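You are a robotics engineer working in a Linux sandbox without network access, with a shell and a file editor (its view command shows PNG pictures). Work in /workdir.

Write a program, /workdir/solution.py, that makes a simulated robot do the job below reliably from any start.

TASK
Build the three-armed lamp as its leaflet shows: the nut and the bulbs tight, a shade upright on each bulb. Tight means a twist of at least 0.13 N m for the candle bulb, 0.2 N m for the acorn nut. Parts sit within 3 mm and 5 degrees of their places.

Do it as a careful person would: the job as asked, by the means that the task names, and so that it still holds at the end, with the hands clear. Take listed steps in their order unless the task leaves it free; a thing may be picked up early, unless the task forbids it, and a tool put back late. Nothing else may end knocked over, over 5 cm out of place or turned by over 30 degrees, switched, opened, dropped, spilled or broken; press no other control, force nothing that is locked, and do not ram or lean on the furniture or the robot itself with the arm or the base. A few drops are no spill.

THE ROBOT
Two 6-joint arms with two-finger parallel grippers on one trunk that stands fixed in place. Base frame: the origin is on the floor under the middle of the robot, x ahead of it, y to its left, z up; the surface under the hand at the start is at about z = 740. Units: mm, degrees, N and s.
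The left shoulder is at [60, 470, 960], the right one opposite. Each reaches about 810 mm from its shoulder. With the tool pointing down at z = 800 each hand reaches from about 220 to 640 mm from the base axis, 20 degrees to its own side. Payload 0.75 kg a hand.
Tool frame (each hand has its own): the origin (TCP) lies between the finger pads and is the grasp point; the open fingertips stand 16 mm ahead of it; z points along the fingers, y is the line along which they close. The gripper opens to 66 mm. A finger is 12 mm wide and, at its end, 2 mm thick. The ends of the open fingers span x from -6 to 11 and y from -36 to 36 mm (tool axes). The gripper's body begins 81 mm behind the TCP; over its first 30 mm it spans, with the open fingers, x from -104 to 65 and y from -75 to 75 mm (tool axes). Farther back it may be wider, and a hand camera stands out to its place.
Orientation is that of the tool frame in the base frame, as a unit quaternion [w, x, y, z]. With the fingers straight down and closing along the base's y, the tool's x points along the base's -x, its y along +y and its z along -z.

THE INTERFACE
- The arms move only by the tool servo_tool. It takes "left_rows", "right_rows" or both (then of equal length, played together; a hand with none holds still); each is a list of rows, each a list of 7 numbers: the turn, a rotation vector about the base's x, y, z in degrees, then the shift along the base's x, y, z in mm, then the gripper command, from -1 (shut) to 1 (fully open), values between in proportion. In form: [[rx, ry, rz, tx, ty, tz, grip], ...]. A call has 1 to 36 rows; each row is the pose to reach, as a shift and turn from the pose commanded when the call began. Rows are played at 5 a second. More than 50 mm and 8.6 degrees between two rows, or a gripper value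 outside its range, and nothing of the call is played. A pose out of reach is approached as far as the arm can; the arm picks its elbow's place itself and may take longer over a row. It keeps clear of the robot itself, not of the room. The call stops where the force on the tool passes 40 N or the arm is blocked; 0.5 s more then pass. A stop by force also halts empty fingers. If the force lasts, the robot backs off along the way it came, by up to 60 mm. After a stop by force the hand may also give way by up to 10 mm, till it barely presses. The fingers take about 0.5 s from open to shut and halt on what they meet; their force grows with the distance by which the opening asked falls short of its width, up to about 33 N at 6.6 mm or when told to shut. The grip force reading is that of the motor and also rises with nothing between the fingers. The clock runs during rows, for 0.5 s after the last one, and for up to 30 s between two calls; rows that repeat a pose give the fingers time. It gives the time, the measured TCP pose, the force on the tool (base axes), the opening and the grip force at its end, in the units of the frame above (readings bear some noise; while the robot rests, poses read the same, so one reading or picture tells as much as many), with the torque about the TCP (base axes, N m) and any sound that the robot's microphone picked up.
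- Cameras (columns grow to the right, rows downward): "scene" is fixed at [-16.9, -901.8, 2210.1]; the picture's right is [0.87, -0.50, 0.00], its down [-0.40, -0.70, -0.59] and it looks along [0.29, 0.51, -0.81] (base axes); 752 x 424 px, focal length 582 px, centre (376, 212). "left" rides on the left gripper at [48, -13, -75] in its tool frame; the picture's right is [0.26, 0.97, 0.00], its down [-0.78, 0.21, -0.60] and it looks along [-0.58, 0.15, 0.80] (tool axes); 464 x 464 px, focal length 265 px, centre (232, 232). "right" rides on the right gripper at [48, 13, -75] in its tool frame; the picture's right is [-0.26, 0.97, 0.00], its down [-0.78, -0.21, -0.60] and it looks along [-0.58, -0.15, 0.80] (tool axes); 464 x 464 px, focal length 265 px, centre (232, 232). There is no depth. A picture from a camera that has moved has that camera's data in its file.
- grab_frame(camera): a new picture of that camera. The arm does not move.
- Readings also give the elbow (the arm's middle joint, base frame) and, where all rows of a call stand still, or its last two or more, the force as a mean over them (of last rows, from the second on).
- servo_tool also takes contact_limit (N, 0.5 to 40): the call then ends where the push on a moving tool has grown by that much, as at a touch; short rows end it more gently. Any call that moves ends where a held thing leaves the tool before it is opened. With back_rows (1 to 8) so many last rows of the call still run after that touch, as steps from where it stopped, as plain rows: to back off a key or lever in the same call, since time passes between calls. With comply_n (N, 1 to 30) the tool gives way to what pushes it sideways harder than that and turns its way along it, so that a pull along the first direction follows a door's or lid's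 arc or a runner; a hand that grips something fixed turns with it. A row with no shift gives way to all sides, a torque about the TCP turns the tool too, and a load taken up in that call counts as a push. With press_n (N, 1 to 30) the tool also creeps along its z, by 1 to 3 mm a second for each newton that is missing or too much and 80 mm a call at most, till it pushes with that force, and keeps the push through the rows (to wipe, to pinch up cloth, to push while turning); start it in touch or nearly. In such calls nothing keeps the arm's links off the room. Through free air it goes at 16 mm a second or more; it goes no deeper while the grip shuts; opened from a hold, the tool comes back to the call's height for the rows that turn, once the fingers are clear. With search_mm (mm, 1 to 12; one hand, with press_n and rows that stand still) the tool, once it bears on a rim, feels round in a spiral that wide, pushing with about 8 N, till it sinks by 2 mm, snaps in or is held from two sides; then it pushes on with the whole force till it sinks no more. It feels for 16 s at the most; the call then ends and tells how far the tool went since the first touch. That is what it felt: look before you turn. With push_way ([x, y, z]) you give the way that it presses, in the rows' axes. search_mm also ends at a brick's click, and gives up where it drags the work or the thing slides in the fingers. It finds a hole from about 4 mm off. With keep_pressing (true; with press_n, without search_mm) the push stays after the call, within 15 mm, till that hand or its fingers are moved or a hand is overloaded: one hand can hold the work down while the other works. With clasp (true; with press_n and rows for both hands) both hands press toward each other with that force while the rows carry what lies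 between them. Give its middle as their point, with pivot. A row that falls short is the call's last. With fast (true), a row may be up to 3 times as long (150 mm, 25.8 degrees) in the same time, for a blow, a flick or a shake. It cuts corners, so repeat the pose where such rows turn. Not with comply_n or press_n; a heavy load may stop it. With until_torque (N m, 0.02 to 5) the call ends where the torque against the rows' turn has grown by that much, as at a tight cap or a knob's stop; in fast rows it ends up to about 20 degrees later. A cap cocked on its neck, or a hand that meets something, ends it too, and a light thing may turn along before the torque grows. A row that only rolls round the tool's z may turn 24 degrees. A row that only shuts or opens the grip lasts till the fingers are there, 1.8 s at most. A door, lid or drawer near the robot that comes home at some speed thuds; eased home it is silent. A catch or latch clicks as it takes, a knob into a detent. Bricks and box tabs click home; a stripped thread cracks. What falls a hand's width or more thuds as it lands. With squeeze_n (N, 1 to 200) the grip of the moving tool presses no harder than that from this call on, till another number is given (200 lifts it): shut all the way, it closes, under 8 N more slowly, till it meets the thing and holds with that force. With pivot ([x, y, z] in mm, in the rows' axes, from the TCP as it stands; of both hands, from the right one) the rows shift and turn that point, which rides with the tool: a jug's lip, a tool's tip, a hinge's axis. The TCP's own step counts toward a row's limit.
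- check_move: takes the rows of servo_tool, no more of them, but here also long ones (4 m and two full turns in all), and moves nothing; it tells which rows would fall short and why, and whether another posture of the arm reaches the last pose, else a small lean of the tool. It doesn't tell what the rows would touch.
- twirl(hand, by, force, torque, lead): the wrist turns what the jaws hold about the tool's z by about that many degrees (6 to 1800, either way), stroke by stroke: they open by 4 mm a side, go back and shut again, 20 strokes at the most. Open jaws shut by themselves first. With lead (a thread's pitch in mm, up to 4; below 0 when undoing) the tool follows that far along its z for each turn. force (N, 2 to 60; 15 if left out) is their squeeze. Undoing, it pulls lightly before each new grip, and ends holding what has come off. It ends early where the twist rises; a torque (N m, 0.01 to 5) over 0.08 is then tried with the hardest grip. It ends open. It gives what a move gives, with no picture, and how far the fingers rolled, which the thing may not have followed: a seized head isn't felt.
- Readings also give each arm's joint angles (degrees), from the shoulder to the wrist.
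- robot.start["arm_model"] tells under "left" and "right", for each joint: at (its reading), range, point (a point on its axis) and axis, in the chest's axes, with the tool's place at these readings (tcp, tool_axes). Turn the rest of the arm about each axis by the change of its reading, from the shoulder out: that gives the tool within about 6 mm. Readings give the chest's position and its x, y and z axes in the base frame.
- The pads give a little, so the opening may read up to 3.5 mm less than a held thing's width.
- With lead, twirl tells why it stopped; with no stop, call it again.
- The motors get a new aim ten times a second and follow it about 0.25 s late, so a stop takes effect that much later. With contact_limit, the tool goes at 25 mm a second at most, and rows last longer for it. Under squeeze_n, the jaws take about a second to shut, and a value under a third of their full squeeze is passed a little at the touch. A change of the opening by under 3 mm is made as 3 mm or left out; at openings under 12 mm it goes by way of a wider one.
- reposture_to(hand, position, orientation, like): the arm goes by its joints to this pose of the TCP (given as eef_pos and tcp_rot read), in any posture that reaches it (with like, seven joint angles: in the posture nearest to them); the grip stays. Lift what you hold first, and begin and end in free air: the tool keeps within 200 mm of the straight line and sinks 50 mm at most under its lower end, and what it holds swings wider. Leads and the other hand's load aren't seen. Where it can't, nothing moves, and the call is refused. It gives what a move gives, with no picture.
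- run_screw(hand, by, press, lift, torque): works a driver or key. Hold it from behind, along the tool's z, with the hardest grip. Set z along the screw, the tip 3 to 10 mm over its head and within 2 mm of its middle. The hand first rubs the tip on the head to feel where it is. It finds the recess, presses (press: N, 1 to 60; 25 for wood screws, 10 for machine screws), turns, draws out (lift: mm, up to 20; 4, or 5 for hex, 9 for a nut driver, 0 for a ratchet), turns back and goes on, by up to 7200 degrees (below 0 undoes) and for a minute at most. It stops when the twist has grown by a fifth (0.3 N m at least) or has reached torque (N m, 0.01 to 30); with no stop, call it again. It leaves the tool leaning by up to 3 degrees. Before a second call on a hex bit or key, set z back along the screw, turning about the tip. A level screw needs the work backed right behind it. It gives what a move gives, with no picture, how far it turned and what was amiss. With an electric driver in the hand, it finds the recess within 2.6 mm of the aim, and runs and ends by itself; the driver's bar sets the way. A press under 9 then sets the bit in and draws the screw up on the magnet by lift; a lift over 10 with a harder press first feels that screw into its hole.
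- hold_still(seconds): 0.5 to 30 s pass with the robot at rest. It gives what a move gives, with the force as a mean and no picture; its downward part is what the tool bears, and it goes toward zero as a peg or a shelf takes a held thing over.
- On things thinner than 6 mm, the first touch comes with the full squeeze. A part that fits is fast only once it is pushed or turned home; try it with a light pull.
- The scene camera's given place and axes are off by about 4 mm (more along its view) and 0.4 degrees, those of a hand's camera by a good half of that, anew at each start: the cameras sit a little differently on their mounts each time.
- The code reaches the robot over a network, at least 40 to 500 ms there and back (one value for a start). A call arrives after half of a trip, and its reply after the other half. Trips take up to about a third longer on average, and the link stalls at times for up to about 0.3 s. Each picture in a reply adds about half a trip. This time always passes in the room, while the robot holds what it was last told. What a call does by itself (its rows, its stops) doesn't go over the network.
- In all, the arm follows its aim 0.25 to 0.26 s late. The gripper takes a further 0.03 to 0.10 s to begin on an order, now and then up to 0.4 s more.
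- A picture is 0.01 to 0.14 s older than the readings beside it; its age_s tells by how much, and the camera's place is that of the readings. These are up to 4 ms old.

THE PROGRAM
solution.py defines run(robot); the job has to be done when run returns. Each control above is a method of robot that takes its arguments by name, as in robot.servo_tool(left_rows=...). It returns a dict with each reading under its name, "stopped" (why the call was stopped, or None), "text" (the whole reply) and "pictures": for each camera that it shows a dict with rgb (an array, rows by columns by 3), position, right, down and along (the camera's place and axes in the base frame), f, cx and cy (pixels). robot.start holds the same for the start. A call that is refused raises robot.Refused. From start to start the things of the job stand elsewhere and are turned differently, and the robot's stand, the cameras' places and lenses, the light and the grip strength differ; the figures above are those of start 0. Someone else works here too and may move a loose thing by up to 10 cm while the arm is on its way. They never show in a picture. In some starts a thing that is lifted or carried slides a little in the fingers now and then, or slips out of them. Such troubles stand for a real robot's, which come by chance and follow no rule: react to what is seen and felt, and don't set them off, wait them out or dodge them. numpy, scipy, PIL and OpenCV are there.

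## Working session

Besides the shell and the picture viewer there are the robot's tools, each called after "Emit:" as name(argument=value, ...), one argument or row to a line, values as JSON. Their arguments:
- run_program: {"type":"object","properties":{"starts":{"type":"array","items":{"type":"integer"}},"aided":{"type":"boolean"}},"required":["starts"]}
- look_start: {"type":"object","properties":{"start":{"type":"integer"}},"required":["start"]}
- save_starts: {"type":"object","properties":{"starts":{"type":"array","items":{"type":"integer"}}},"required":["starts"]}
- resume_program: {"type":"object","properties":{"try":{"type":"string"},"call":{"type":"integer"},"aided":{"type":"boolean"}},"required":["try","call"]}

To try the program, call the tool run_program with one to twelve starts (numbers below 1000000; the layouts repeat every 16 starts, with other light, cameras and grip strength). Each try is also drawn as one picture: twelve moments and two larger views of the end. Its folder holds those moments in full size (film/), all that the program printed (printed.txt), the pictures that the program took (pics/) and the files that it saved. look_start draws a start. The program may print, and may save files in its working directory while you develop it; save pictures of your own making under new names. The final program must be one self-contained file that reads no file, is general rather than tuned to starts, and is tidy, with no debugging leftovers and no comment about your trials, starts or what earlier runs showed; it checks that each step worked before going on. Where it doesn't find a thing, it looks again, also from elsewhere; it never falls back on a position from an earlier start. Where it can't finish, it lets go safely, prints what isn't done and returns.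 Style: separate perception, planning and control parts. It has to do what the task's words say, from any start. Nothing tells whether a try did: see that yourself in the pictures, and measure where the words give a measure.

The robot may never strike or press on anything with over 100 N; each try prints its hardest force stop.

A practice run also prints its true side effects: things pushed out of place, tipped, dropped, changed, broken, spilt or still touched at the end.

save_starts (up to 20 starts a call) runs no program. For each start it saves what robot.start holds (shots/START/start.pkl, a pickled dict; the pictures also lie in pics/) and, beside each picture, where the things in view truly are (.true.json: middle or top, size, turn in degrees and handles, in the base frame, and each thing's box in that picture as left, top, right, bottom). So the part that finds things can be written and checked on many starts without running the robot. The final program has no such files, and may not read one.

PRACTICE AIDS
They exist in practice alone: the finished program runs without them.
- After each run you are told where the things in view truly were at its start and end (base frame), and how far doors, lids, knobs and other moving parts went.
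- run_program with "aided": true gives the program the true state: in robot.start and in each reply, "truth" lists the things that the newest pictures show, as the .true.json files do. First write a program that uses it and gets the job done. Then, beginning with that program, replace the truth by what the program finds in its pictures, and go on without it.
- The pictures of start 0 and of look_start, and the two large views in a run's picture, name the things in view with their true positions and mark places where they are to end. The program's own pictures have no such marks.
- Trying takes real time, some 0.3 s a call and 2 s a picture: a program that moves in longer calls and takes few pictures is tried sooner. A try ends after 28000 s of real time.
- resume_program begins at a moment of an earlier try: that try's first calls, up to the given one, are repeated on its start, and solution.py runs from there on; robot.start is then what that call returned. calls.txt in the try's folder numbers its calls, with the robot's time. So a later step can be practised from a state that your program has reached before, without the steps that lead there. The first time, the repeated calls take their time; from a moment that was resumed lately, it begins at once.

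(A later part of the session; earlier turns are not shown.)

```bash
cd /workdir && cat src/f_finding.py src/h_clearance.py
```

```text
# ======================================================================================
# Perception: finding things anywhere on the table
# ======================================================================================

def sphere_directions(count):
    k = np.arange(count) + 0.5
    return heading(k * 137.5078, np.degrees(np.arcsin(1 - 2 * k / count)))


ANY_AXIS = np.array([np.eye(3)] + [turn_onto(Z, d) for d in sphere_directions(140)])
STANDING = {COLUMN: 120, ARM_RACK: 360, BULB_RACK: 180, SLEEVE_BOARD: 180, LEAFLET: 360}
CORES = {COLUMN: 8.0, ARM_RACK: 8.0, HOLDER_ON_PAN: 26.0}
CELL = 4.0
GRID_CORNER = np.array([160.0, -720.0, TABLE_Z + 2])
GRID_COUNTS = np.array([180, 370, 46])


def cell_centres(cells):
    return GRID_CORNER + cells * CELL


def cells_of(points):
    return np.moveaxis(np.clip((points - GRID_CORNER) / CELL + 0.5, 0, GRID_COUNTS - 1).astype(np.intp), -1, 0)


def gathered(picture, layers, level):
    """Layers of a picture spread over one level of the grid, counting less from afar."""
    shape = tuple(GRID_COUNTS[:2])
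    H, depth = picture.plan_view(cell_centres(Z * level), CELL, shape)
    return flattened(layers, H, shape) * ((depth > 30) * (300 / np.maximum(depth, 250)) ** 2)[..., None]


class Backdrop:
    """The table top's outline and the leaflet that stands on it."""

    def __init__(self, pictures):
        sums = sum(gathered(p, np.dstack([p.classes[CLOTH] / np.float32(255) * ~p.fingers, ~p.fingers]), 0) for p in pictures)
        cloth = sums[..., 0] / (sums[..., 1] + 0.1)
        plain = ndimage.binary_opening(cloth > 0.55, iterations=3)
        labels = ndimage.label(plain)[0]
        cells = np.argwhere(labels == np.bincount(labels[plain]).argmax())
        outline = cv2.boxPoints(cv2.minAreaRect((GRID_CORNER[:2] + cells * CELL).astype(np.float32)))
        self.table = Hull(CLOTH, [(x, y, z) for x, y in outline for z in (0, 2000)])
        self.leaflet = self._find_leaflet(np.minimum(cloth, 0.4), pictures)

    @staticmethod
    def _find_leaflet(cloth, pictures):
        def border(margin):
            corners = np.array([[60, 210 + margin, 0], [-margin, 210 + margin, 0]])
            corners = np.vstack([corners, corners[::-1] * [1, -1, 1]])
            return np.vstack([spread(a, b, 12) for a, b in zip(corners, corners[1:])])

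        places = np.stack(np.meshgrid(np.arange(540, 860, 6), np.arange(-260, 260, 8), TABLE_Z), -1).reshape(-1, 1, 3)
        poses = pose(places, about(Z, np.arange(-24, 25, 2))).reshape(-1, 4, 4).astype(np.float32)
        inside, outside = (cloth[tuple(cells_of(apply(poses, border(margin)))[:2])].mean(1) for margin in (-7, 7))
        guess = Thing(LEAFLET, poses[(outside - inside).argmax()].astype(float))
        return verify(guess, pictures, [])

    def weights(self, picture):
        """How much each pixel counts: fully before the table, little before the room, not before the leaflet."""
        uv = np.moveaxis(np.mgrid[1.5:picture.size[1]:4, 1.5:picture.size[0]:4][::-1], 0, -1)
        ground = picture.on_level(uv)
        weights = np.where(self.table.distance(ground) < -4, 1, 0.25) * (picture.rays(uv)[..., 2] < -0.1)
        back = inverse(self.leaflet.T)
        eye, ground = apply(back, pos(picture.T)[None])[0], apply(back, ground)
        weights *= (ground[..., 0] < -4) | (np.abs(ground[..., 1]) > 216)
        facing = heading(180, 30)
        share = dot(eye, facing) / (dot(eye - ground, facing) + 1e-9)
        hit = eye + (ground - eye) * share[..., None]
        weights *= (share < 0) | (share > 1) | (np.abs(hit[..., 1]) > 216) | (hit[..., 2] > 270)
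        return cv2.resize(weights.astype(np.float32), tuple(picture.size), interpolation=cv2.INTER_NEAREST) * ~picture.fingers


class Votes:
    """For each cell of the space over the table, how far the pictures agree on a material that no known thing explains."""

    def __init__(self, pictures, backdrop, known):
        self.table = backdrop.table
        stacks = []
        for picture in pictures:
            fresh = 1 - (picture.cover(known) * picture.classes).max(0) / np.float32(255)
            layers = np.dstack([*picture.classes[:CLOTH] * fresh, picture.classes[CLOTH], 75 + 180 * fresh])
            layers *= backdrop.weights(picture)[..., None]
            stacks.append([np.ascontiguousarray(four, np.uint8) for four in (layers[..., :4], layers[..., -4:])])
        self.values = np.zeros((CLOTH, *GRID_COUNTS), np.float16)
        for level in range(GRID_COUNTS[2]):
            low, high = (sum(gathered(p, stack[k], level) for p, stack in zip(pictures, stacks)) for k in (0, 1))
            shares = (np.dstack([low, high[..., 1]]) - 1.5 * high[..., 2:3]) / (high[..., 3:] + 100)
            self.values[..., level] = np.maximum(shares, -0.4).transpose(2, 0, 1)
        self.support = np.full(GRID_COUNTS[:2], TABLE_Z, np.float32)
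        for thing in known:
            self.erase(thing)

    def erase(self, thing):
        """Take the votes away that a known thing accounts for."""
        corners = apply(thing.T, thing.shape.points)
        low, high = cells_of(corners.min(0) - 12), cells_of(corners.max(0) + 16)
        cells = np.moveaxis(np.mgrid[low[0]:high[0], low[1]:high[1], low[2]:high[2]], 0, -1)
        gaps = thing.distance(cell_centres(cells), 20)
        region = self.values[:, low[0]:high[0], low[1]:high[1], low[2]:high[2]]
        region[:, gaps < -1] = -0.4
        if thing.shape is not LEAFLET:
            tops = np.where(gaps < 3, cell_centres(cells)[..., 2], TABLE_Z).max(2)
            np.maximum.at(self.support, (cells[..., 0, 0], cells[..., 0, 1]), tops)
        for material in np.unique(thing.shape.materials):
            region[material][gaps < 4] = np.minimum(region[material][gaps < 4], 0)

    def scorer(self, shape, count):
        """A function that rates poses of the shape: its material inside its skin, and none just outside."""
        rays = shape.points[:, None] + shape.normals[:, None] * np.arange(4, 60, 3)[:, None]
        exposed = np.nonzero(shape.distance(rays).min(1) > 1)[0]
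        picked = exposed[np.linspace(0, len(exposed) - 1, min(count, len(exposed))).astype(int)]
        points, normals, materials = shape.points[picked], shape.normals[picked], shape.materials[picked]
        skin = np.vstack([points - normals * 1.5, points + normals * (5 + shape.radius / 15)]).astype(np.float32)

        def rate(poses):
            placed = apply(poses.astype(np.float32), skin)
            cells = cells_of(placed)
            inside, outside = np.split(self.values[(np.tile(materials, 2), *cells)].astype(np.float32), 2, -1)
            afloat = (placed[..., 2] - self.support[cells[0], cells[1]]).min(-1) * (shape is not HOLDER_ON_PAN)
            heights, beyond = np.split(placed[..., 2] - TABLE_Z, 2, -1)
            inside = np.where(heights < -2, -0.4, inside)
            return inside.mean(-1) - 0.5 * (np.maximum(outside, 0) * (beyond > 0)).mean(-1) - 0.4 * ramp(afloat, 3, 20)
        return lambda poses: np.concatenate([rate(poses[k:k + 8000]) for k in range(0, len(poses), 8000)])

    def _borne(self, cells, height):
        """Which cells lie over the table, no higher than that over what could bear a thing."""
        centres = cell_centres(cells)
        return (self.table.distance(centres) < 12) & (centres[:, 2] - self.support[cells[:, 0], cells[:, 1]] < height)

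    def leftovers(self, count):
        """Places where the pictures show something that no known thing explains."""
        values = ndimage.uniform_filter(np.maximum(self.values[:WOOD].max(0), 0).astype(np.float32), 3)
        cells = np.argwhere(values > 0.2)
        cells = cells[self._borne(cells, 40)]
        places, found = cell_centres(cells[np.argsort(-values[tuple(cells.T)])]), []
        while len(places) and len(found) < count:
            found.append(places[0])
            places = places[norm(places - places[0]) > 80]
        return found

    def guesses(self, shape, count):
        """The best few poses for a shape, well apart, with their scores."""
        standing, core = shape in STANDING, Z * CORES.get(shape, shape.middle[2])
        values = self.values[DARK if shape is HOLDER_ON_PAN else np.bincount(shape.materials).argmax()]
        stride = 2 if shape.radius < 50 else 3
        cells = np.argwhere(values[::stride, ::stride, ::1 if standing else 2] > 0.15) * [stride, stride, 2 - standing]
        cells = cells[self._borne(cells, 100 if shape is HOLDER_ON_PAN else shape.radius) & ((cells[:, 2] == core[2] // CELL) | (not standing))]
        seeds = cell_centres(cells[np.argsort(-values[tuple(cells.T)])[:3000]])
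        if not len(seeds):
            return []
        if standing:
            seeds[:, 2] = TABLE_Z + core[2]
        turns = about(Z, np.arange(0, STANDING[shape], 7.5)) if standing else ANY_AXIS
        poses = pose(seeds[:, None] - turns @ core, turns).reshape(-1, 4, 4)
        poses = poses[np.argsort(-self.scorer(shape, 60 if standing else 30)(poses))[:15000]]
        rate, found = self.scorer(shape, 200), []
        poses = poses[np.argsort(-rate(poses))]
        while len(poses) and len(found) < count:
            found.append(climb(poses[0], shape, rate, standing))
            near = norm(apply(poses, core[None])[:, 0] - apply(poses[0], core[None])) < max(16, 0.45 * shape.radius)
            alike = angle_between(poses[:, :3, 0 if standing else 2], poses[0, :3, 0 if standing else 2]) < 55
            poses = poses[~(near & alike)]
        return found


def climb(T, shape, rate, standing):
    """Improve a pose by ever smaller random steps; returns it with its score."""
    random = np.random.default_rng(0)
    free = np.array([0, 0, 1, 1, 1, 0]) * 0.6 if standing else np.ones(6)
    centred = T @ pose(shape.middle)
    for size in (1.0, 0.7, 0.5, 0.3):
        steps = random.normal(size=(120, 6)) * [9, 9, 9, 4, 4, 4] * free * size
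        steps[0] = 0
        scores = rate(nudged(centred, steps) @ pose(-shape.middle))
        centred = nudged(centred, steps[np.argsort(-scores)[:6]].mean(0))
    T = centred @ pose(-shape.middle)
    return T, float(rate(T[None])[0])


def best_views(thing, pictures, count=6):
    """The pictures that show a thing largest, from different sides."""
    points = apply(thing.T, thing.shape.points[:40])
    sights = np.array([thing.middle - pos(picture.T) for picture in pictures])
    worth = np.array([picture.sees(points)[1].mean() for picture in pictures]) * (150 / np.maximum(norm(sights), 100)) ** 1.5
    chosen = []
    while len(chosen) < count and worth.max() > 0.03:
        chosen.append(worth.argmax())
        worth = worth * ramp(angle_between(sights, sights[chosen[-1]]), -15, 45)
        worth[chosen] = 0
    return [pictures[k] for k in chosen]


def colour_match(thing, pictures, others=()):
    """The share of a thing's visible surface that has its material's colour in the pictures."""
    total = count = 0.0
    points, normals = apply(thing.T, thing.shape.points[:150]), thing.shape.normals[:150] @ rot(thing.T).T
    for picture in pictures:
        pixels, seen = picture.sees(points)
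        seen &= dot(unit(pos(picture.T) - points), normals) > 0.35
        seen[seen] = ~hidden(points[seen], pos(picture.T), [thing, *others])
        total += picture.classes[thing.shape.materials[:150][seen], pixels[seen, 1], pixels[seen, 0]].sum() / 255
        count += seen.sum()
    return total / max(count, 8)


def rated(shape, fit, pictures, others):
    """The thing at a fitted pose, with its quality from edges and colours."""
    thing = Thing(shape, fit.T)
    thing.quality = fit.share * np.sqrt(colour_match(thing, pictures, others)) * ramp(fit.counts.sum(), 10, 50)
    return thing


def verify(guess, pictures, others):
    """Fit a guess to the pictures that show it best; returns the thing as they have it."""
    shape, views, starts = guess.shape, best_views(guess, pictures), [guess.T]
    if shape is NUT:
        axes = np.vstack([heading(np.arange(0, 360, 45)), Z])
        starts += list(pose(guess.middle, frame(axes, np.cross(axes, [0.1, 0.2, 1]))) @ pose(-shape.middle))
    fit = best_fit(shape, starts, views, others, (0.3, 0.3, 8, 8, 8, 0.6) if shape in STANDING else (12, 6))
    if shape is COLUMN:
        fit = fit_sockets(Thing(shape, fit.T), views, others)
    thing = rated(shape, fit, views, others)
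    if shape is SHADE:
        thing.T = fit_spokes(thing, views)
    if shape is SLEEVE and axis_z(thing.T)[2] < 0:
        thing.T = thing.T @ SLEEVE_FLIP
    return thing


def overlap(a, b):
    """The share of a's surface that lies in or on b."""
    return float((b.distance(apply(a.T, a.shape.points), 5) < 1).mean())


def is_sure(thing):
    return thing.quality > (0.45 if thing.shape is SHADE or thing.shape in STANDING else 0.6)


def find(shape, count, votes, pictures, known):
    """Up to `count` things of a shape, other than the known ones."""
    if shape is ARM:
        rate, guesses = votes.scorer(ARM, 250), []
        for T, score in votes.guesses(HOLDER_ON_PAN, 6 + 5 * count):
            poses = T @ pose(R=about(Z, np.arange(0, 360, 8))) @ inverse(HOLDER)
            guesses.append(climb(poses[rate(poses).argmax()], ARM, rate, False))
    else:
        guesses = votes.guesses(shape, 4 + 5 * count)
    found = []
    for T, score in sorted(guesses, key=lambda pair: -pair[1]):
        sure = [thing for thing in found if is_sure(thing)]
        if score > 0.05 and len(sure) < count and all(overlap(Thing(shape, T), thing) < 0.2 for thing in sure):
            thing = verify(Thing(shape, T), pictures, known + sure)
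            if all(overlap(thing, other) < 0.3 for other in known + sure):
                found.append(thing)
    things = []
    for thing in sorted(found, key=lambda thing: -thing.quality):
        if thing.quality > 0.33 and len(things) < count and all(overlap(thing, other) < 0.3 for other in things):
            things.append(thing)
            votes.erase(thing)
    return things


STOCK = [{COLUMN: 1, SHADE: 3, ARM_RACK: 1, BULB_RACK: 1, SLEEVE_BOARD: 1}, {ARM: 3}, {COVER: 1, BULB: 3}, {SLEEVE: 3, NUT: 1}]


def lacking(group, things):
    """How many of each shape in a group of the stock are not among the things."""
    counts = {shape: count - sum(thing.shape is shape for thing in things) for shape, count in group.items()}
    return {shape: count for shape, count in counts.items() if count > 0}


def take_stock(pictures, backdrop, known):
    """The known things and those of the rest that the pictures show, found from large to small."""
    known = list(known)
    for group in STOCK:
        if lacking(group, known):
            votes = Votes(pictures, backdrop, known)
            for shape, count in lacking(group, known).items():
                known += find(shape, count, votes, pictures, known)
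    return known


# ======================================================================================
# Planning: clearance and paths
# ======================================================================================

class Probe:
    """Points of a moving body, in small clusters so that far things are ruled out quickly."""

    def __init__(self, points, spacing, padding=0.0):
        seeds = points[thinned(points, spacing)]
        owner = norm(points[:, None] - seeds).argmin(1)
        self.clusters = np.array([np.resize(points[owner == k], (np.bincount(owner).max(), 3)) for k in range(len(seeds))])
        self.centres = self.clusters.mean(1)
        self.radii = norm(self.clusters - self.centres[:, None]).max(1)
        self.points, self.padding = points, padding

    def clearance(self, poses, things, within):
        """For each pose, the gap to the table and the things, cut off at `within`."""
        reach = within + self.padding
        gaps = np.minimum((poses[:, 2, :3] @ self.points.T).min(1) + poses[:, 2, 3] - TABLE_Z, reach)
        centres = apply(poses, self.centres)
        for thing in things:
            rows, columns = np.nonzero(thing.distance(centres, reach + self.radii.max() + 1) - self.radii < gaps[:, None])
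            if len(rows):
                np.minimum.at(gaps, rows, thing.distance(apply(poses[rows], self.clusters[columns]), reach).min(1))
        return gaps - self.padding


def finger_probe(shape):
    skin = shape.pieces[0].surface(1.5)[0]
    tip = skin[skin[:, 2] > -4]
    return Probe(np.vstack([tip[thinned(tip, 2.5)], shape.points]), 16)


FINGER_PROBES = [finger_probe(shape) for shape in FINGERS]
PALM_PROBE = Probe(PALM.points, 36, 6)
LINK_PROBE = Probe(np.outer(np.arange(0, 301, 20), Z), 50, 46)


@functools.cache
def load_probe(shape):
    return Probe(shape.points, 20)


def hand_clearance(tools, openings, things, within):
    """The gap that fingers and palm keep at these tool poses."""
    half = np.broadcast_to(openings, len(tools))[:, None] * Y / 2
    gaps = [probe.clearance(tools @ pose(half * side), things, within) for probe, side in zip(FINGER_PROBES, (1, -1))]
    return np.minimum.reduce([*gaps, PALM_PROBE.clearance(tools, things, within)])


def forearm_pose(elbow, wrist):
    return pose(elbow, frame(wrist - elbow, np.cross(wrist - elbow, [0.01, 0.02, 1])))


def arm_body(kinematics, joints, opening):
    """An arm as things that the other one has to avoid."""
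    elbow, wrist, tool = kinematics.links(joints)
    return [*fingers(tool, opening), Thing(PALM, tool), Thing(LINK, forearm_pose(elbow, wrist))]


class Space:
    """The room that one arm has among some things, with its opening and its load (posed in the tool)."""

    MARGIN = 22.0

    def __init__(self, kinematics, things, opening, load=None, table=None):
        self.kinematics, self.opening, self.load, self.table = kinematics, opening, load, table
        self.things = [*things, Thing(TRUNK, pose())]

    def clearance(self, joints, within=MARGIN, opening=None):
        """The smallest gap for each set of joint angles; -99 out of reach."""
        result = np.full(len(joints), -99.0)
        valid = self.kinematics.room(joints) > -1.5
        if valid.any():
            elbow, wrist, tools = self.kinematics.links(joints[valid])
            openings = np.broadcast_to(self.opening if opening is None else opening, len(joints))[valid]
            gaps = [hand_clearance(tools, openings, self.things, within),
                    LINK_PROBE.clearance(forearm_pose(elbow, wrist), self.things, within)]
            if self.load:
                gaps.append(load_probe(self.load.shape).clearance(tools @ self.load.T, self.things, within))
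            result[valid] = np.minimum.reduce(gaps)
        return result

    def line_clearance(self, starts, shifts, steps, within=8.0, opening=None):
        """The smallest gap while tool poses go straight by these shifts; -99 where they cannot."""
        gaps, before = np.full(len(starts), float(within)), None
        for share in np.linspace(0, 1, steps):
            joints = self.kinematics.solve(shifted(starts, shifts * share))
            if before is not None:
                joints[~(np.abs(joints - before).max(1) < 40)] = np.nan
            joints[gaps < -3] = np.nan
            gaps, before = np.minimum(gaps, self.clearance(joints, within, opening)), joints
        return gaps

    def _safety(self, joints):
        """Clearance, less what a load risks by leaving the table's outline or by leaning."""
        gaps = self.clearance(joints)
        if self.load:
            poses = self.kinematics.tool(joints) @ self.load.T
            gaps = np.minimum(gaps, -self.table.distance(apply(poses, self.load.shape.middle[None])[:, 0]) / 2)
            gaps = np.minimum(gaps, self.MARGIN + MOST_LEAN.get(self.load.shape, 180) - angle_between(axis_z(poses), Z))
        return gaps

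    def _stations(self, start, goal, count, random):
        """Free joint angles round and above the straight way."""
        between = start + (goal - start) * np.clip(random.uniform(-0.3, 1.3, (count * 6, 1)), 0, 1)
        scales = random.uniform(0.1, 1, (len(between), 1))
        tools = self.kinematics.tool(between)
        if self.load and self.load.shape in MOST_LEAN:
            tools[:, :3, :3] = np.array([turn_onto(axis, Z) for axis in axis_z(tools @ self.load.T)]) @ rot(tools)
            turns = random.normal(size=(len(tools), 3)) * Z * 30
        else:
            turns = random.normal(size=(len(tools), 3)) * 30
        shifts = random.normal(size=(len(tools), 3)) * [110, 110, 70] + Z * 110
        joints = self.kinematics.solve(nudged(tools, np.hstack([turns, shifts]) * scales))
        joints = joints[self.kinematics.room(joints) > 2]
        return joints[self._safety(joints) > self.MARGIN - 0.1][:count]

    def path(self, start, goal):
        """Joint waypoints from start to goal, or None. Tight ends may be left and entered gradually."""
        ends = np.array([start, goal])
        end_gaps, end_tools = self._safety(ends), self.kinematics.tool(ends)
        random = np.random.default_rng(1)

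        def is_free(a, b):
            joints = np.linspace(a, b, int(travel(a, b) / 14) + 3)[1:-1]
            steps = difference(self.kinematics.tool(joints)[:, None], end_tools)
            needed = (end_gaps - 2.5 + 0.2 * (norm(steps[..., 3:]) + norm(steps[..., :3]))).min(1)
            needed = np.minimum(needed, self.MARGIN - 2)
            return all((self._safety(joints[k::3]) > needed[k::3]).all() for k in (1, 0, 2))

        if is_free(start, goal):
            return [goal]
        for count in (40, 110):
            nodes = np.vstack([ends, self._stations(start, goal, count, random)])
            costs, checked = travel(nodes[:, None], nodes) + 60, set()
            costs[0, 1] = costs[1, 0] = np.inf
            while len(checked) < 4 * count:
                lengths, before = dijkstra(costs, indices=1, return_predecessors=True)
                if np.isinf(lengths[0]):
                    break
                route = [0]
                while route[-1] != 1:
                    route.append(before[route[-1]])
                for i, j in zip(route, route[1:]):
                    if (i, j) not in checked:
                        checked |= {(i, j)}
                        if not is_free(nodes[i], nodes[j]):
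                            costs[i, j] = costs[j, i] = np.inf
                            break
                else:
                    return list(nodes[route[1:]])
        return None


MOST_LEAN = {COLUMN: 6, SHADE: 20}


def travel(a, b):
    """Roughly how far the hand's corners go between two sets of joint angles."""
    return norm((a - b) * [9, 9, 7, 3.5, 3.5, 2])
```

```bash
cd /workdir && cat src/i_grasps.py src/j_site.py src/k_leaflet.py
```

```text
# ======================================================================================
# Planning: grasps, hand-overs and viewpoints
# ======================================================================================

OPEN = 66.0
STAND_OFF = 55.0
LIFT = 45.0
FINGER_MIDDLE = 2.5
SPINS = pose(R=about(Z, np.arange(0, 360, 12)))


def pinches(place, tilts, depth):
    """Tool poses that close along a place's y, coming from its z side tilted towards its x side."""
    ways = -heading(0, 90 - np.asarray(tilts, float))
    turns = np.concatenate([frame(ways, Y), frame(ways, -Y)])
    return place @ pose(R=turns) @ pose([-FINGER_MIDDLE, 0, -depth])


class Grasps:
    """Tool poses in a part's frame, each with the width held, a merit, and whether it is fit for mounting.

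    For a round part each pose stands for all its spins about the part's axis.
    """

    def __init__(self, shape, *families, spins=SPINS):
        self.spins = spins if shape.round else SPINS[:1]
        self.poses = np.concatenate([family[0].reshape(-1, 4, 4) for family in families])
        counts = [family[0].size // 16 for family in families]
        self.widths, self.merits, self.mounts = (np.repeat([family[k] for family in families], counts) for k in (1, 2, 3))
        aloft = pose(Z * 2000)
        part = [Thing(shape, aloft)]
        fits = hand_clearance(aloft @ self.poses, self.widths + 3, part, 3) > 0
        for back in (0, 15, 30, 45):
            fits &= hand_clearance(aloft @ self.poses @ pose(-Z * back), opening_for(self.widths), part, 3) > 1.5
        self.poses, self.widths, self.merits, self.mounts = (a[fits] for a in (self.poses, self.widths, self.merits, self.mounts))


def opening_for(widths, play=16.0):
    return np.minimum(widths + play, OPEN)


@functools.cache
def grasps_of(shape):
    def round_(height, width, depths):
        return [(pinches(pose(Z * height), range(0, 181, 15), depth), width, (depths[0] - depth) / 4, True) for depth in depths]

    if shape is COLUMN:
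        return Grasps(shape, (SOCKETS[:, None] @ pinches(pose([2, 0, -11]), range(-30, 76, 15), 8), 18.1, 0.0, False),
                      (SPINS[:, None] @ pinches(pose(Z * 108), range(0, 76, 15), 8), 7.8, -4.0, False))
    if shape is ARM:
        block_, bow = pose([4.5, 0, 7.5]), pose([66, 0, -26.6], about(Y, 90))
        return Grasps(shape, (pinches(block_, range(-30, 31, 15), 10.5), 13.1, 2.0, True),
                      *((HOLDER @ SPINS[::2, None] @ pinches(pose(Z * 29), range(0, 136, 15), depth), 20.7, merit, False)
                        for depth, merit in ((5, 0.0), (9, -1.0))),
                      (bow @ SPINS[::2, None] @ pinches(pose(), range(60, 121, 15), 11), 8.5, -4.0, False))
    if shape is SHADE:
        walls = {tilt: pose([25.4 - abs(tilt) / 50, tilt / 9, 73.6], about(Y, abs(tilt) / 10 - 17.5) @ about(Z, -90))
                 for tilt in range(-45, 46, 15)}
        return Grasps(shape, *((pinches(wall, [tilt], 4 + abs(tilt) / 11), 6.5, -(tilt / 30) ** 2, True) for tilt, wall in walls.items()),
                      spins=SPINS[[4, 5, 6, 14, 15, 16, 24, 25, 26]])
    return Grasps(shape, *{
        COVER: round_(5.5, 51.6, (12.5,)) + round_(7, 51.6, (12.5,)),
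        NUT: round_(12, 24.5, (6, 9)),
        SLEEVE: round_(23.9, 28, (7, 10)),
        BULB: round_(43, 35.3, (2, 6))}[shape])


def comfort(kinematics, tools):
    """A score for tool poses: far from the joints' ends, and not leaning much."""
    lean = angle_between(axis_z(tools), -Z)
    return np.minimum(kinematics.room(kinematics.solve(tools)), 12) / 3 - (lean / 45) ** 2


def stand_off(tools):
    """Where the hand waits before it goes in to these poses, and after it has let go."""
    return shifted(tools @ pose(-Z * STAND_OFF), Z * 15)


def reach_scores(space, tools, widths, rise):
    """Scores of tool poses that are entered or left with open fingers, and with shut ones from `rise` above."""
    flat, widths = tools.reshape(-1, 4, 4), np.broadcast_to(widths, tools.shape[:-2]).ravel()
    scores = np.full(len(flat), -np.inf)
    rows = np.nonzero((space.kinematics.room(space.kinematics.solve(flat)) > 1) & (axis_z(flat)[:, 2] < 0.3))[0]
    gaps = space.line_clearance(flat[rows], -axis_z(flat[rows]) * STAND_OFF, 4, opening=opening_for(widths[rows]))
    rows, gaps = rows[gaps > 0.5], gaps[gaps > 0.5]
    gaps = np.minimum(gaps, space.clearance(space.kinematics.solve(stand_off(flat[rows])), 14, OPEN) - 6)
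    gaps = np.minimum(gaps, space.line_clearance(flat[rows], Z * rise, 3, opening=widths[rows]))
    scores[rows] = np.where(gaps > 0.5, 3 * np.log(np.maximum(gaps, 0.5) / 8) + comfort(space.kinematics, flat[rows]), -np.inf)
    return scores.reshape(tools.shape[:-2])


def placing_scores(kinematics, shape, goals, things, rise, mounting):
    """For each kind of grasp on a part, the score of the best way to put the part at one of the goals."""
    grasps = grasps_of(shape)
    kinds = grasps.mounts | (not mounting)
    scores = np.full(len(kinds), -np.inf)
    tools = goals[:, None, None] @ grasps.spins[:, None] @ grasps.poses[kinds]
    scores[kinds] = reach_scores(Space(kinematics, things, OPEN), tools, grasps.widths[kinds], rise).max((0, 1))
    return scores


def picking_scores(kinematics, thing, things, tried):
    """Scores for each spin and kind of grasp on a part where it lies; tool poses tried before count less."""
    grasps = grasps_of(thing.shape)
    tools = thing.T @ grasps.spins[:, None] @ grasps.poses
    scores = reach_scores(Space(kinematics, things, OPEN), tools, grasps.widths, LIFT) + grasps.merits
    for tool in tried:
        steps = difference(tools, tool)
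        scores -= 3 * ramp(norm(steps[..., :3]) + norm(steps[..., 3:]), 50, 10)
    lifted = shifted(thing.T, np.outer([10, 20, 30, LIFT], Z))
    return scores - 8 * ramp(load_probe(thing.shape).clearance(lifted, things, 2).min(), 0, -3)


def plan_pick(arms, thing, things, placings, tried):
    """Score, arm, grasp and width for picking a part up; best is a grasp that can also put it at its goal."""
    grasps, best = grasps_of(thing.shape), (-np.inf, None, None, None)
    for arm in arms:
        passing = max(scores.max() for scores in placings.values()) - (6 if any(
            np.isfinite(scores).any() for other, scores in placings.items() if other is not arm) else 10)
        scores = picking_scores(arm.kinematics, thing, things, tried) + np.maximum(placings[arm], passing - 3 * grasps.mounts)
        spin, kind = np.unravel_index(scores.argmax(), scores.shape)
        if scores[spin, kind] > best[0]:
            best = scores[spin, kind], arm, grasps.spins[spin] @ grasps.poses[kind], grasps.widths[kind]
    return best


def plan_place(arm, width, goals, things, rise):
    """The goal, spun as suits best, at which the arm can put its load the way it holds it; or None."""
    goals = (goals[:, None] @ (SPINS if arm.load.shape.round else SPINS[:1])).reshape(-1, 4, 4)
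    tools = goals @ inverse(arm.load.T)
    scores = reach_scores(Space(arm.kinematics, things, OPEN), tools, width, rise)
    scores -= np.nan_to_num(travel(arm.kinematics.solve(tools), arm.joints)) / 600
    return goals[scores.argmax()] if np.isfinite(scores.max()) else None


WOUND_BACK = -160.0


def plan_thread_grip(arms, point, things):
    """The arm that can best turn something about the plumb line through a point: with its tool pose and stand-off."""
    best = -np.inf, None
    for arm in arms:
        kinematics = arm.kinematics
        tool = pose(point, frame(-Z, Y))
        tool = tool @ pose(R=about(Z, WOUND_BACK - np.nan_to_num(kinematics.solve(tool)[5]) * kinematics.signs[5]))
        leans = np.array([0, 10, 20, 30])
        waits = pose(point, about(unit(np.cross(point - kinematics.shoulder, Z)), leans) @ rot(tool)) @ pose(-Z * (STAND_OFF + 10))
        joints = kinematics.solve(waits)
        room = kinematics.room(kinematics.solve(tool))
        scores = min(room, 20) + np.minimum(kinematics.room(joints), 8) - leans / 8
        scores[(Space(kinematics, things, OPEN).clearance(joints) < 6) | (kinematics.room(joints) < 1) | (room < 0)] = -np.inf
        if scores.max() > best[0]:
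            best = scores.max(), (arm, tool, joints[scores.argmax()])
    return best[1]


def viewpoints(camera, space, start, points, screens, others, distance, lowest):
    """Joint angles from which the camera sees some points well past the screens, best first.

    `others` are places that they have been seen from; a view from another side is worth more.
    """
    random, target = np.random.default_rng(2), points.mean(0)
    sights = -heading(random.uniform(0, 360, 1500), random.uniform(lowest, 75, 1500))
    eyes = target - sights * distance * random.uniform(0.9, 1.3, (1500, 1))
    aims = frame(sights, random.normal(size=(1500, 3)) * 0.7 - Z) @ turn([-10, 0, 0])
    joints = camera.kinematics.solve(pose(eyes, aims) @ inverse(camera.mount))
    costs = travel(joints, start) / 400 + 2 * norm(eyes - target) / distance + ramp(camera.kinematics.room(joints), 10, 3)
    for other in others:
        costs += 4 * np.abs(dot(sights, unit(target - other))) ** 3
    rows = np.nonzero(camera.kinematics.room(joints) > 3)[0]
    rows = rows[np.argsort(costs[rows])[:500]]
    rows = rows[space.clearance(joints[rows], 30) > 26][:70]
    costs = costs[rows] + [9 * hidden(points, eye, screens).mean() for eye in eyes[rows]]
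    return joints[rows[np.argsort(costs)]]


def hand_overs(giver, taker, things, table, wanted):
    """Ways to pass the giver's load on, best first: the giver's joints, a grasp on the load and its width.

    `wanted` scores the load's grasps for the taker.
    """
    load, grasps = giver.load, grasps_of(giver.load.shape)
    aloft = pose(Z * 2000)
    kinds = np.tile(np.nonzero(np.isfinite(wanted))[0], len(grasps.spins))
    options = np.repeat(grasps.spins, len(kinds) // len(grasps.spins), 0) @ grasps.poses[kinds]
    hand, openings = [*fingers(aloft, giver.opening), Thing(PALM, aloft)], opening_for(grasps.widths[kinds])
    gaps = np.minimum.reduce([hand_clearance(aloft @ load.T @ options @ pose(-Z * back), openings, hand, 25) for back in (0, 25, 55)])
    merits = np.where(gaps > 2, wanted[kinds] + 2 * np.log(np.maximum(gaps, 2)), -np.inf)
    rows = [row for row in np.argsort(-merits)[:24] if np.isfinite(merits[row])]

    random = np.random.default_rng(3)
    middles = random.uniform([280, -130, 850], [520, 130, 1080], (6000, 3))
    poses = pose(middles, Rotation.random(len(middles), random_state=random).as_matrix()) @ pose(-load.shape.middle)
    joints = giver.kinematics.solve(poses @ inverse(load.T))
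    scores = np.minimum(giver.kinematics.room(joints), 20) / 5 - middles[:, 2] / 80 - travel(joints, giver.joints) / 500
    scores -= 3 * ramp(table.distance(middles), -70, 0) + 2 * ramp(np.abs(joints[:, 3]), 80, 160)
    usable = (giver.kinematics.room(joints) > 6) & (angle_between(axis_z(poses), Z) < MOST_LEAN.get(load.shape, 181))
    usable[usable] = Space(giver.kinematics, things, giver.opening, load).clearance(joints[usable], 30) > 28
    poses, joints, scores = poses[usable], joints[usable], scores[usable]

    tools = poses[:, None] @ options[rows]
    near, far = (taker.kinematics.solve(tools @ pose(-Z * back)) for back in (0, STAND_OFF))
    room = np.minimum(taker.kinematics.room(near), taker.kinematics.room(far))
    totals = scores[:, None] + merits[rows] + np.minimum(room, 20) / 5 - 2 * ramp(np.abs(near[..., 3]), 80, 160)
    totals[~((room > 6) & (np.abs(near - far).max(-1) < 40))] = -np.inf
    for i, j in zip(*np.unravel_index(np.argsort(-totals, axis=None)[:150], totals.shape)):
        if np.isinf(totals[i, j]):
            return
        ends, width = np.array([near[i, j], far[i, j]]), grasps.widths[kinds[rows[j]]]
        retreat = giver.kinematics.solve(giver.kinematics.tool(joints[i]) @ pose(-Z * STAND_OFF))
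        body = arm_body(giver.kinematics, joints[i], giver.opening)
        if (Space(taker.kinematics, things, OPEN).clearance(ends).min() > 20
                and Space(taker.kinematics, body, opening_for(width)).clearance(ends).min() > 2
                and Space(giver.kinematics, things, OPEN).clearance(retreat[None])[0] > 15
                and np.abs(retreat - joints[i]).max() < 40):
            yield joints[i], options[rows[j]], width, grasps.mounts[kinds[rows[j]]]


# ======================================================================================
# Planning: where the lamp is built, and how the heavy column slides there
# ======================================================================================

HOLDERS = SOCKETS @ HOLDER
SHOULDERS = np.array([Kinematics(hand).shoulder[:2] for hand in HANDS])
BASE_RADIUS = 69.5
FARTHEST_THREAD = 578.0


def thread_reach(sites):
    """How far the farthest thread lies from its nearer shoulder: threads are turned from straight above."""
    threads = apply(sites, np.vstack([pos(HOLDERS), Z]))[..., None, :2]
    return norm(threads - SHOULDERS).min(-1).max(-1)


def segment_distance(points, a, b):
    """For each segment on the table's plane, its distance from the nearest of the points."""
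    points, a, b = points[:, :2], a[..., None, :2], b[..., None, :2]
    along = np.clip(dot(points - a, b - a) / np.maximum(dot(b - a, b - a), 1e-9), 0, 1)
    return norm(points - a - along[..., None] * (b - a)).min(-1)


def way_gap(thing, start, sites):
    """The gap between a thing and the column's base as that slides from the start to each site."""
    return segment_distance(apply(thing.T, thing.shape.points[:80]), pos(start), pos(sites)) - BASE_RADIUS


def arms_gap(thing, sites):
    """The gap, seen from above, between a thing and the lamp's arms at each site."""
    holders = apply(sites, pos(HOLDERS))
    return segment_distance(apply(thing.T, thing.shape.points[:40]), pos(sites)[..., None, :], holders).min(-1) - 23


def choose_site(column, fixed, loose, table):
    """The column's best pose to build on: in reach of both hands, with few parts in the way."""
    spots = np.stack(np.meshgrid(np.arange(290, 470, 10), np.arange(-200, 201, 10), column.T[2, 3]), -1).reshape(-1, 3)
    turns = np.arange(-48, 49, 8)
    sites = pose(spots[:, None], about(Z, turns) @ rot(column.T)).reshape(-1, 4, 4)
    turned, ways = np.abs(np.tile(turns, len(spots))), norm(pos(sites) - pos(column.T))
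    sites, turned, ways = np.concatenate([sites, column.T[None]]), np.append(turned, 0), np.append(ways, 0)
    moves = ways > 0
    reach, edge = thread_reach(sites) + 6 * moves, -table.distance(pos(sites)) - BASE_RADIUS
    usable = (reach < FARTHEST_THREAD) & (turned <= 0.3 * ways) & (edge > -12 + 12 * moves) & (sites[:, 0, 3] > 310)
    sites, turned, ways, moves, reach, edge = (a[usable] for a in (sites, turned, ways, moves, reach, edge))
    costs = 3.0 * moves + ways / 150 + turned / 40 + (np.maximum(reach - 530, 0) / 28) ** 2 + ramp(edge, 20, 0)
    costs += 2.5 * ramp(norm(pos(sites)[:, None, :2] - SHOULDERS).max(1), 575, 630)
    costs += 0.6 * ramp(table.distance(apply(sites, pos(HOLDERS))).max(1), -40, 20)
    for thing in fixed:
        needed = np.minimum(12, way_gap(thing, column.T, column.T) - 1)
        gaps = way_gap(thing, column.T, sites)
        costs += np.where(gaps < needed, np.inf, 1.5 * ramp(gaps, 30, 12) * moves)
        costs += 6 * ramp(arms_gap(thing, sites), 40, 0) * (thing.shape not in STANDING)
    for thing in loose:
        blocks = np.maximum(ramp(way_gap(thing, column.T, sites), 24, 18) * moves, ramp(arms_gap(thing, sites), 40, 5))
        costs += blocks * (2.0 if thing.shape in (ARM, SHADE) else 1.3)
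    return sites[costs.argmin()] if np.isfinite(costs).any() else None


def plan_haul(arms, column, things, site):
    """The arm, grasp and width with which the column gets farthest towards the site, and its poses on the way."""
    step = difference(site, column.T)
    poses = nudged(column.T, np.linspace(0, 1, int(norm(step[3:]) / 6) + 3)[:, None] * step)
    grasps, best = grasps_of(COLUMN), (-np.inf, None)
    for arm in arms:
        space = Space(arm.kinematics, things, OPEN)
        scores = reach_scores(space, column.T @ grasps.poses, grasps.widths, 0) + grasps.merits
        outward = unit(pos(column.T)[:2] - arm.kinematics.shoulder[:2])
        scores += 5 * abs(dot(outward, unit(step[3:5])))
        for k in np.nonzero(np.isfinite(scores))[0]:
            tools = poses @ grasps.poses[k]
            joints, retreats = (arm.kinematics.solve(tools @ pose(-Z * back)) for back in (0, STAND_OFF))
            fine = (np.minimum(arm.kinematics.room(joints), arm.kinematics.room(retreats)) > 2) & (np.abs(joints - retreats).max(1) < 40)
            fine[1:] &= np.abs(np.diff(joints, axis=0)).max(1) < 8
            fine &= space.clearance(joints, 14, grasps.widths[k] + 16) > 10
            count = int(np.cumprod(fine).sum())
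            score = scores[k] + 14 * count / len(poses)
            if count >= min(len(poses), 6) and score > best[0]:
                best = score, (arm, grasps.poses[k], grasps.widths[k], poses[:count])
    return best[1]


def in_the_way(thing, start, site):
    """Whether a loose part would be hit by the sliding column, or be left under the lamp's arms."""
    slides = norm(pos(site) - pos(start)) > 0
    return slides and way_gap(thing, start, site) < 16 or arms_gap(thing, site) < 18


def spare_places(thing, things, table, start, site):
    """Poses for a part, lying as it does now, on free table away from the column's way to its site."""
    spots = np.stack(np.meshgrid(np.arange(260, 660, 20), np.arange(-640, 641, 20), TABLE_Z + 12), -1).reshape(-1, 3)
    size = norm(apply(thing.T, thing.shape.points)[:, :2] - thing.middle[:2]).max()
    way = spread(pos(start), pos(site), 10)
    gaps = [-table.distance(spots) - 25, segment_distance(way, spots, spots) - BASE_RADIUS - 12, norm((spots - pos(site))[:, :2]) - 160]
    gaps += [segment_distance(apply(other.T, other.shape.points), spots, spots) for other in things]
    gaps = np.minimum.reduce(gaps) - size
    reach = norm(spots[:, None, :2] - SHOULDERS).min(1)
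    costs = norm(spots - thing.middle) / 250 - np.minimum(gaps, 55) / 10 + 3 * ramp(reach, 500, 620) + 3 * ramp(reach, 330, 240)
    spots = spots[[k for k in np.argsort(costs + 99 * (gaps < 15))[:12] if gaps[k] >= 15]]
    height = thing.middle[2] - apply(thing.T, thing.shape.points)[:, 2].min() + TABLE_Z
    turns = about(Z, np.array([0] if angle_between(axis_z(thing.T), Z) < 10 and thing.shape.round else [0, -60, 60]))
    middles = pose(spots[:, None] * [1, 1, 0] + Z * height, turns @ rot(thing.T))
    return (middles @ pose(-thing.shape.middle)).reshape(-1, 4, 4)


# ======================================================================================
# Planning: the leaflet's steps
# ======================================================================================

class Thread:
    """A part that is screwed down by `length`, gripped from above at `height`, until it bears `twist` (N m)."""

    def __init__(self, length, pitch, height, width, twist):
        self.length, self.pitch, self.height, self.width, self.twist = length, pitch, height, width, twist


class Step:
    """Parts of one shape go to seats posed in their anchors: `depth` down from first touch, pressed with `force`."""

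    def __init__(self, shape, anchor, seats, depth, force, thread=None):
        self.shape, self.anchor, self.seats = shape, anchor, np.reshape(seats, (-1, 4, 4))
        self.depth, self.force, self.thread = depth, force, thread

    def free_seats(self, column):
        """Pairs of anchor and seat that still want a part."""
        return [(anchor, seat) for anchor in column.family if anchor.shape is self.anchor for seat in self.seats
                if not any(rider.shape is self.shape and norm(pos(rider.T) - pos(anchor.T @ seat)) < 20 for rider in anchor.riders)]


STEPS = [Step(ARM, COLUMN, SOCKETS, 20.4, 10),
         Step(COVER, COLUMN, pose(Z * 108.4), 23.6, 8),
         Step(NUT, COLUMN, pose(Z * 133), 0.0, 4, Thread(8.0, 1.25, 17.5, 24.5, 0.2)),
         Step(SLEEVE, ARM, HOLDER, 48.0, 6),
         Step(BULB, ARM, HOLDER @ pose(Z * 42), 6.0, 4, Thread(7.5, 2.6, 49.0, 35.3, 0.13)),
         Step(SHADE, BULB, pose(Z * 13.5), 75.5, 0)]


def misfit(shape, T, seat):
    """How far a part is from its seat: turned, sideways and higher."""
    step = difference(T, seat)
    turned = angle_between(axis_z(T), axis_z(seat)) if shape.round else norm(step[:3])
    return np.array([turned, norm(step[3:5]), step[5]])
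```

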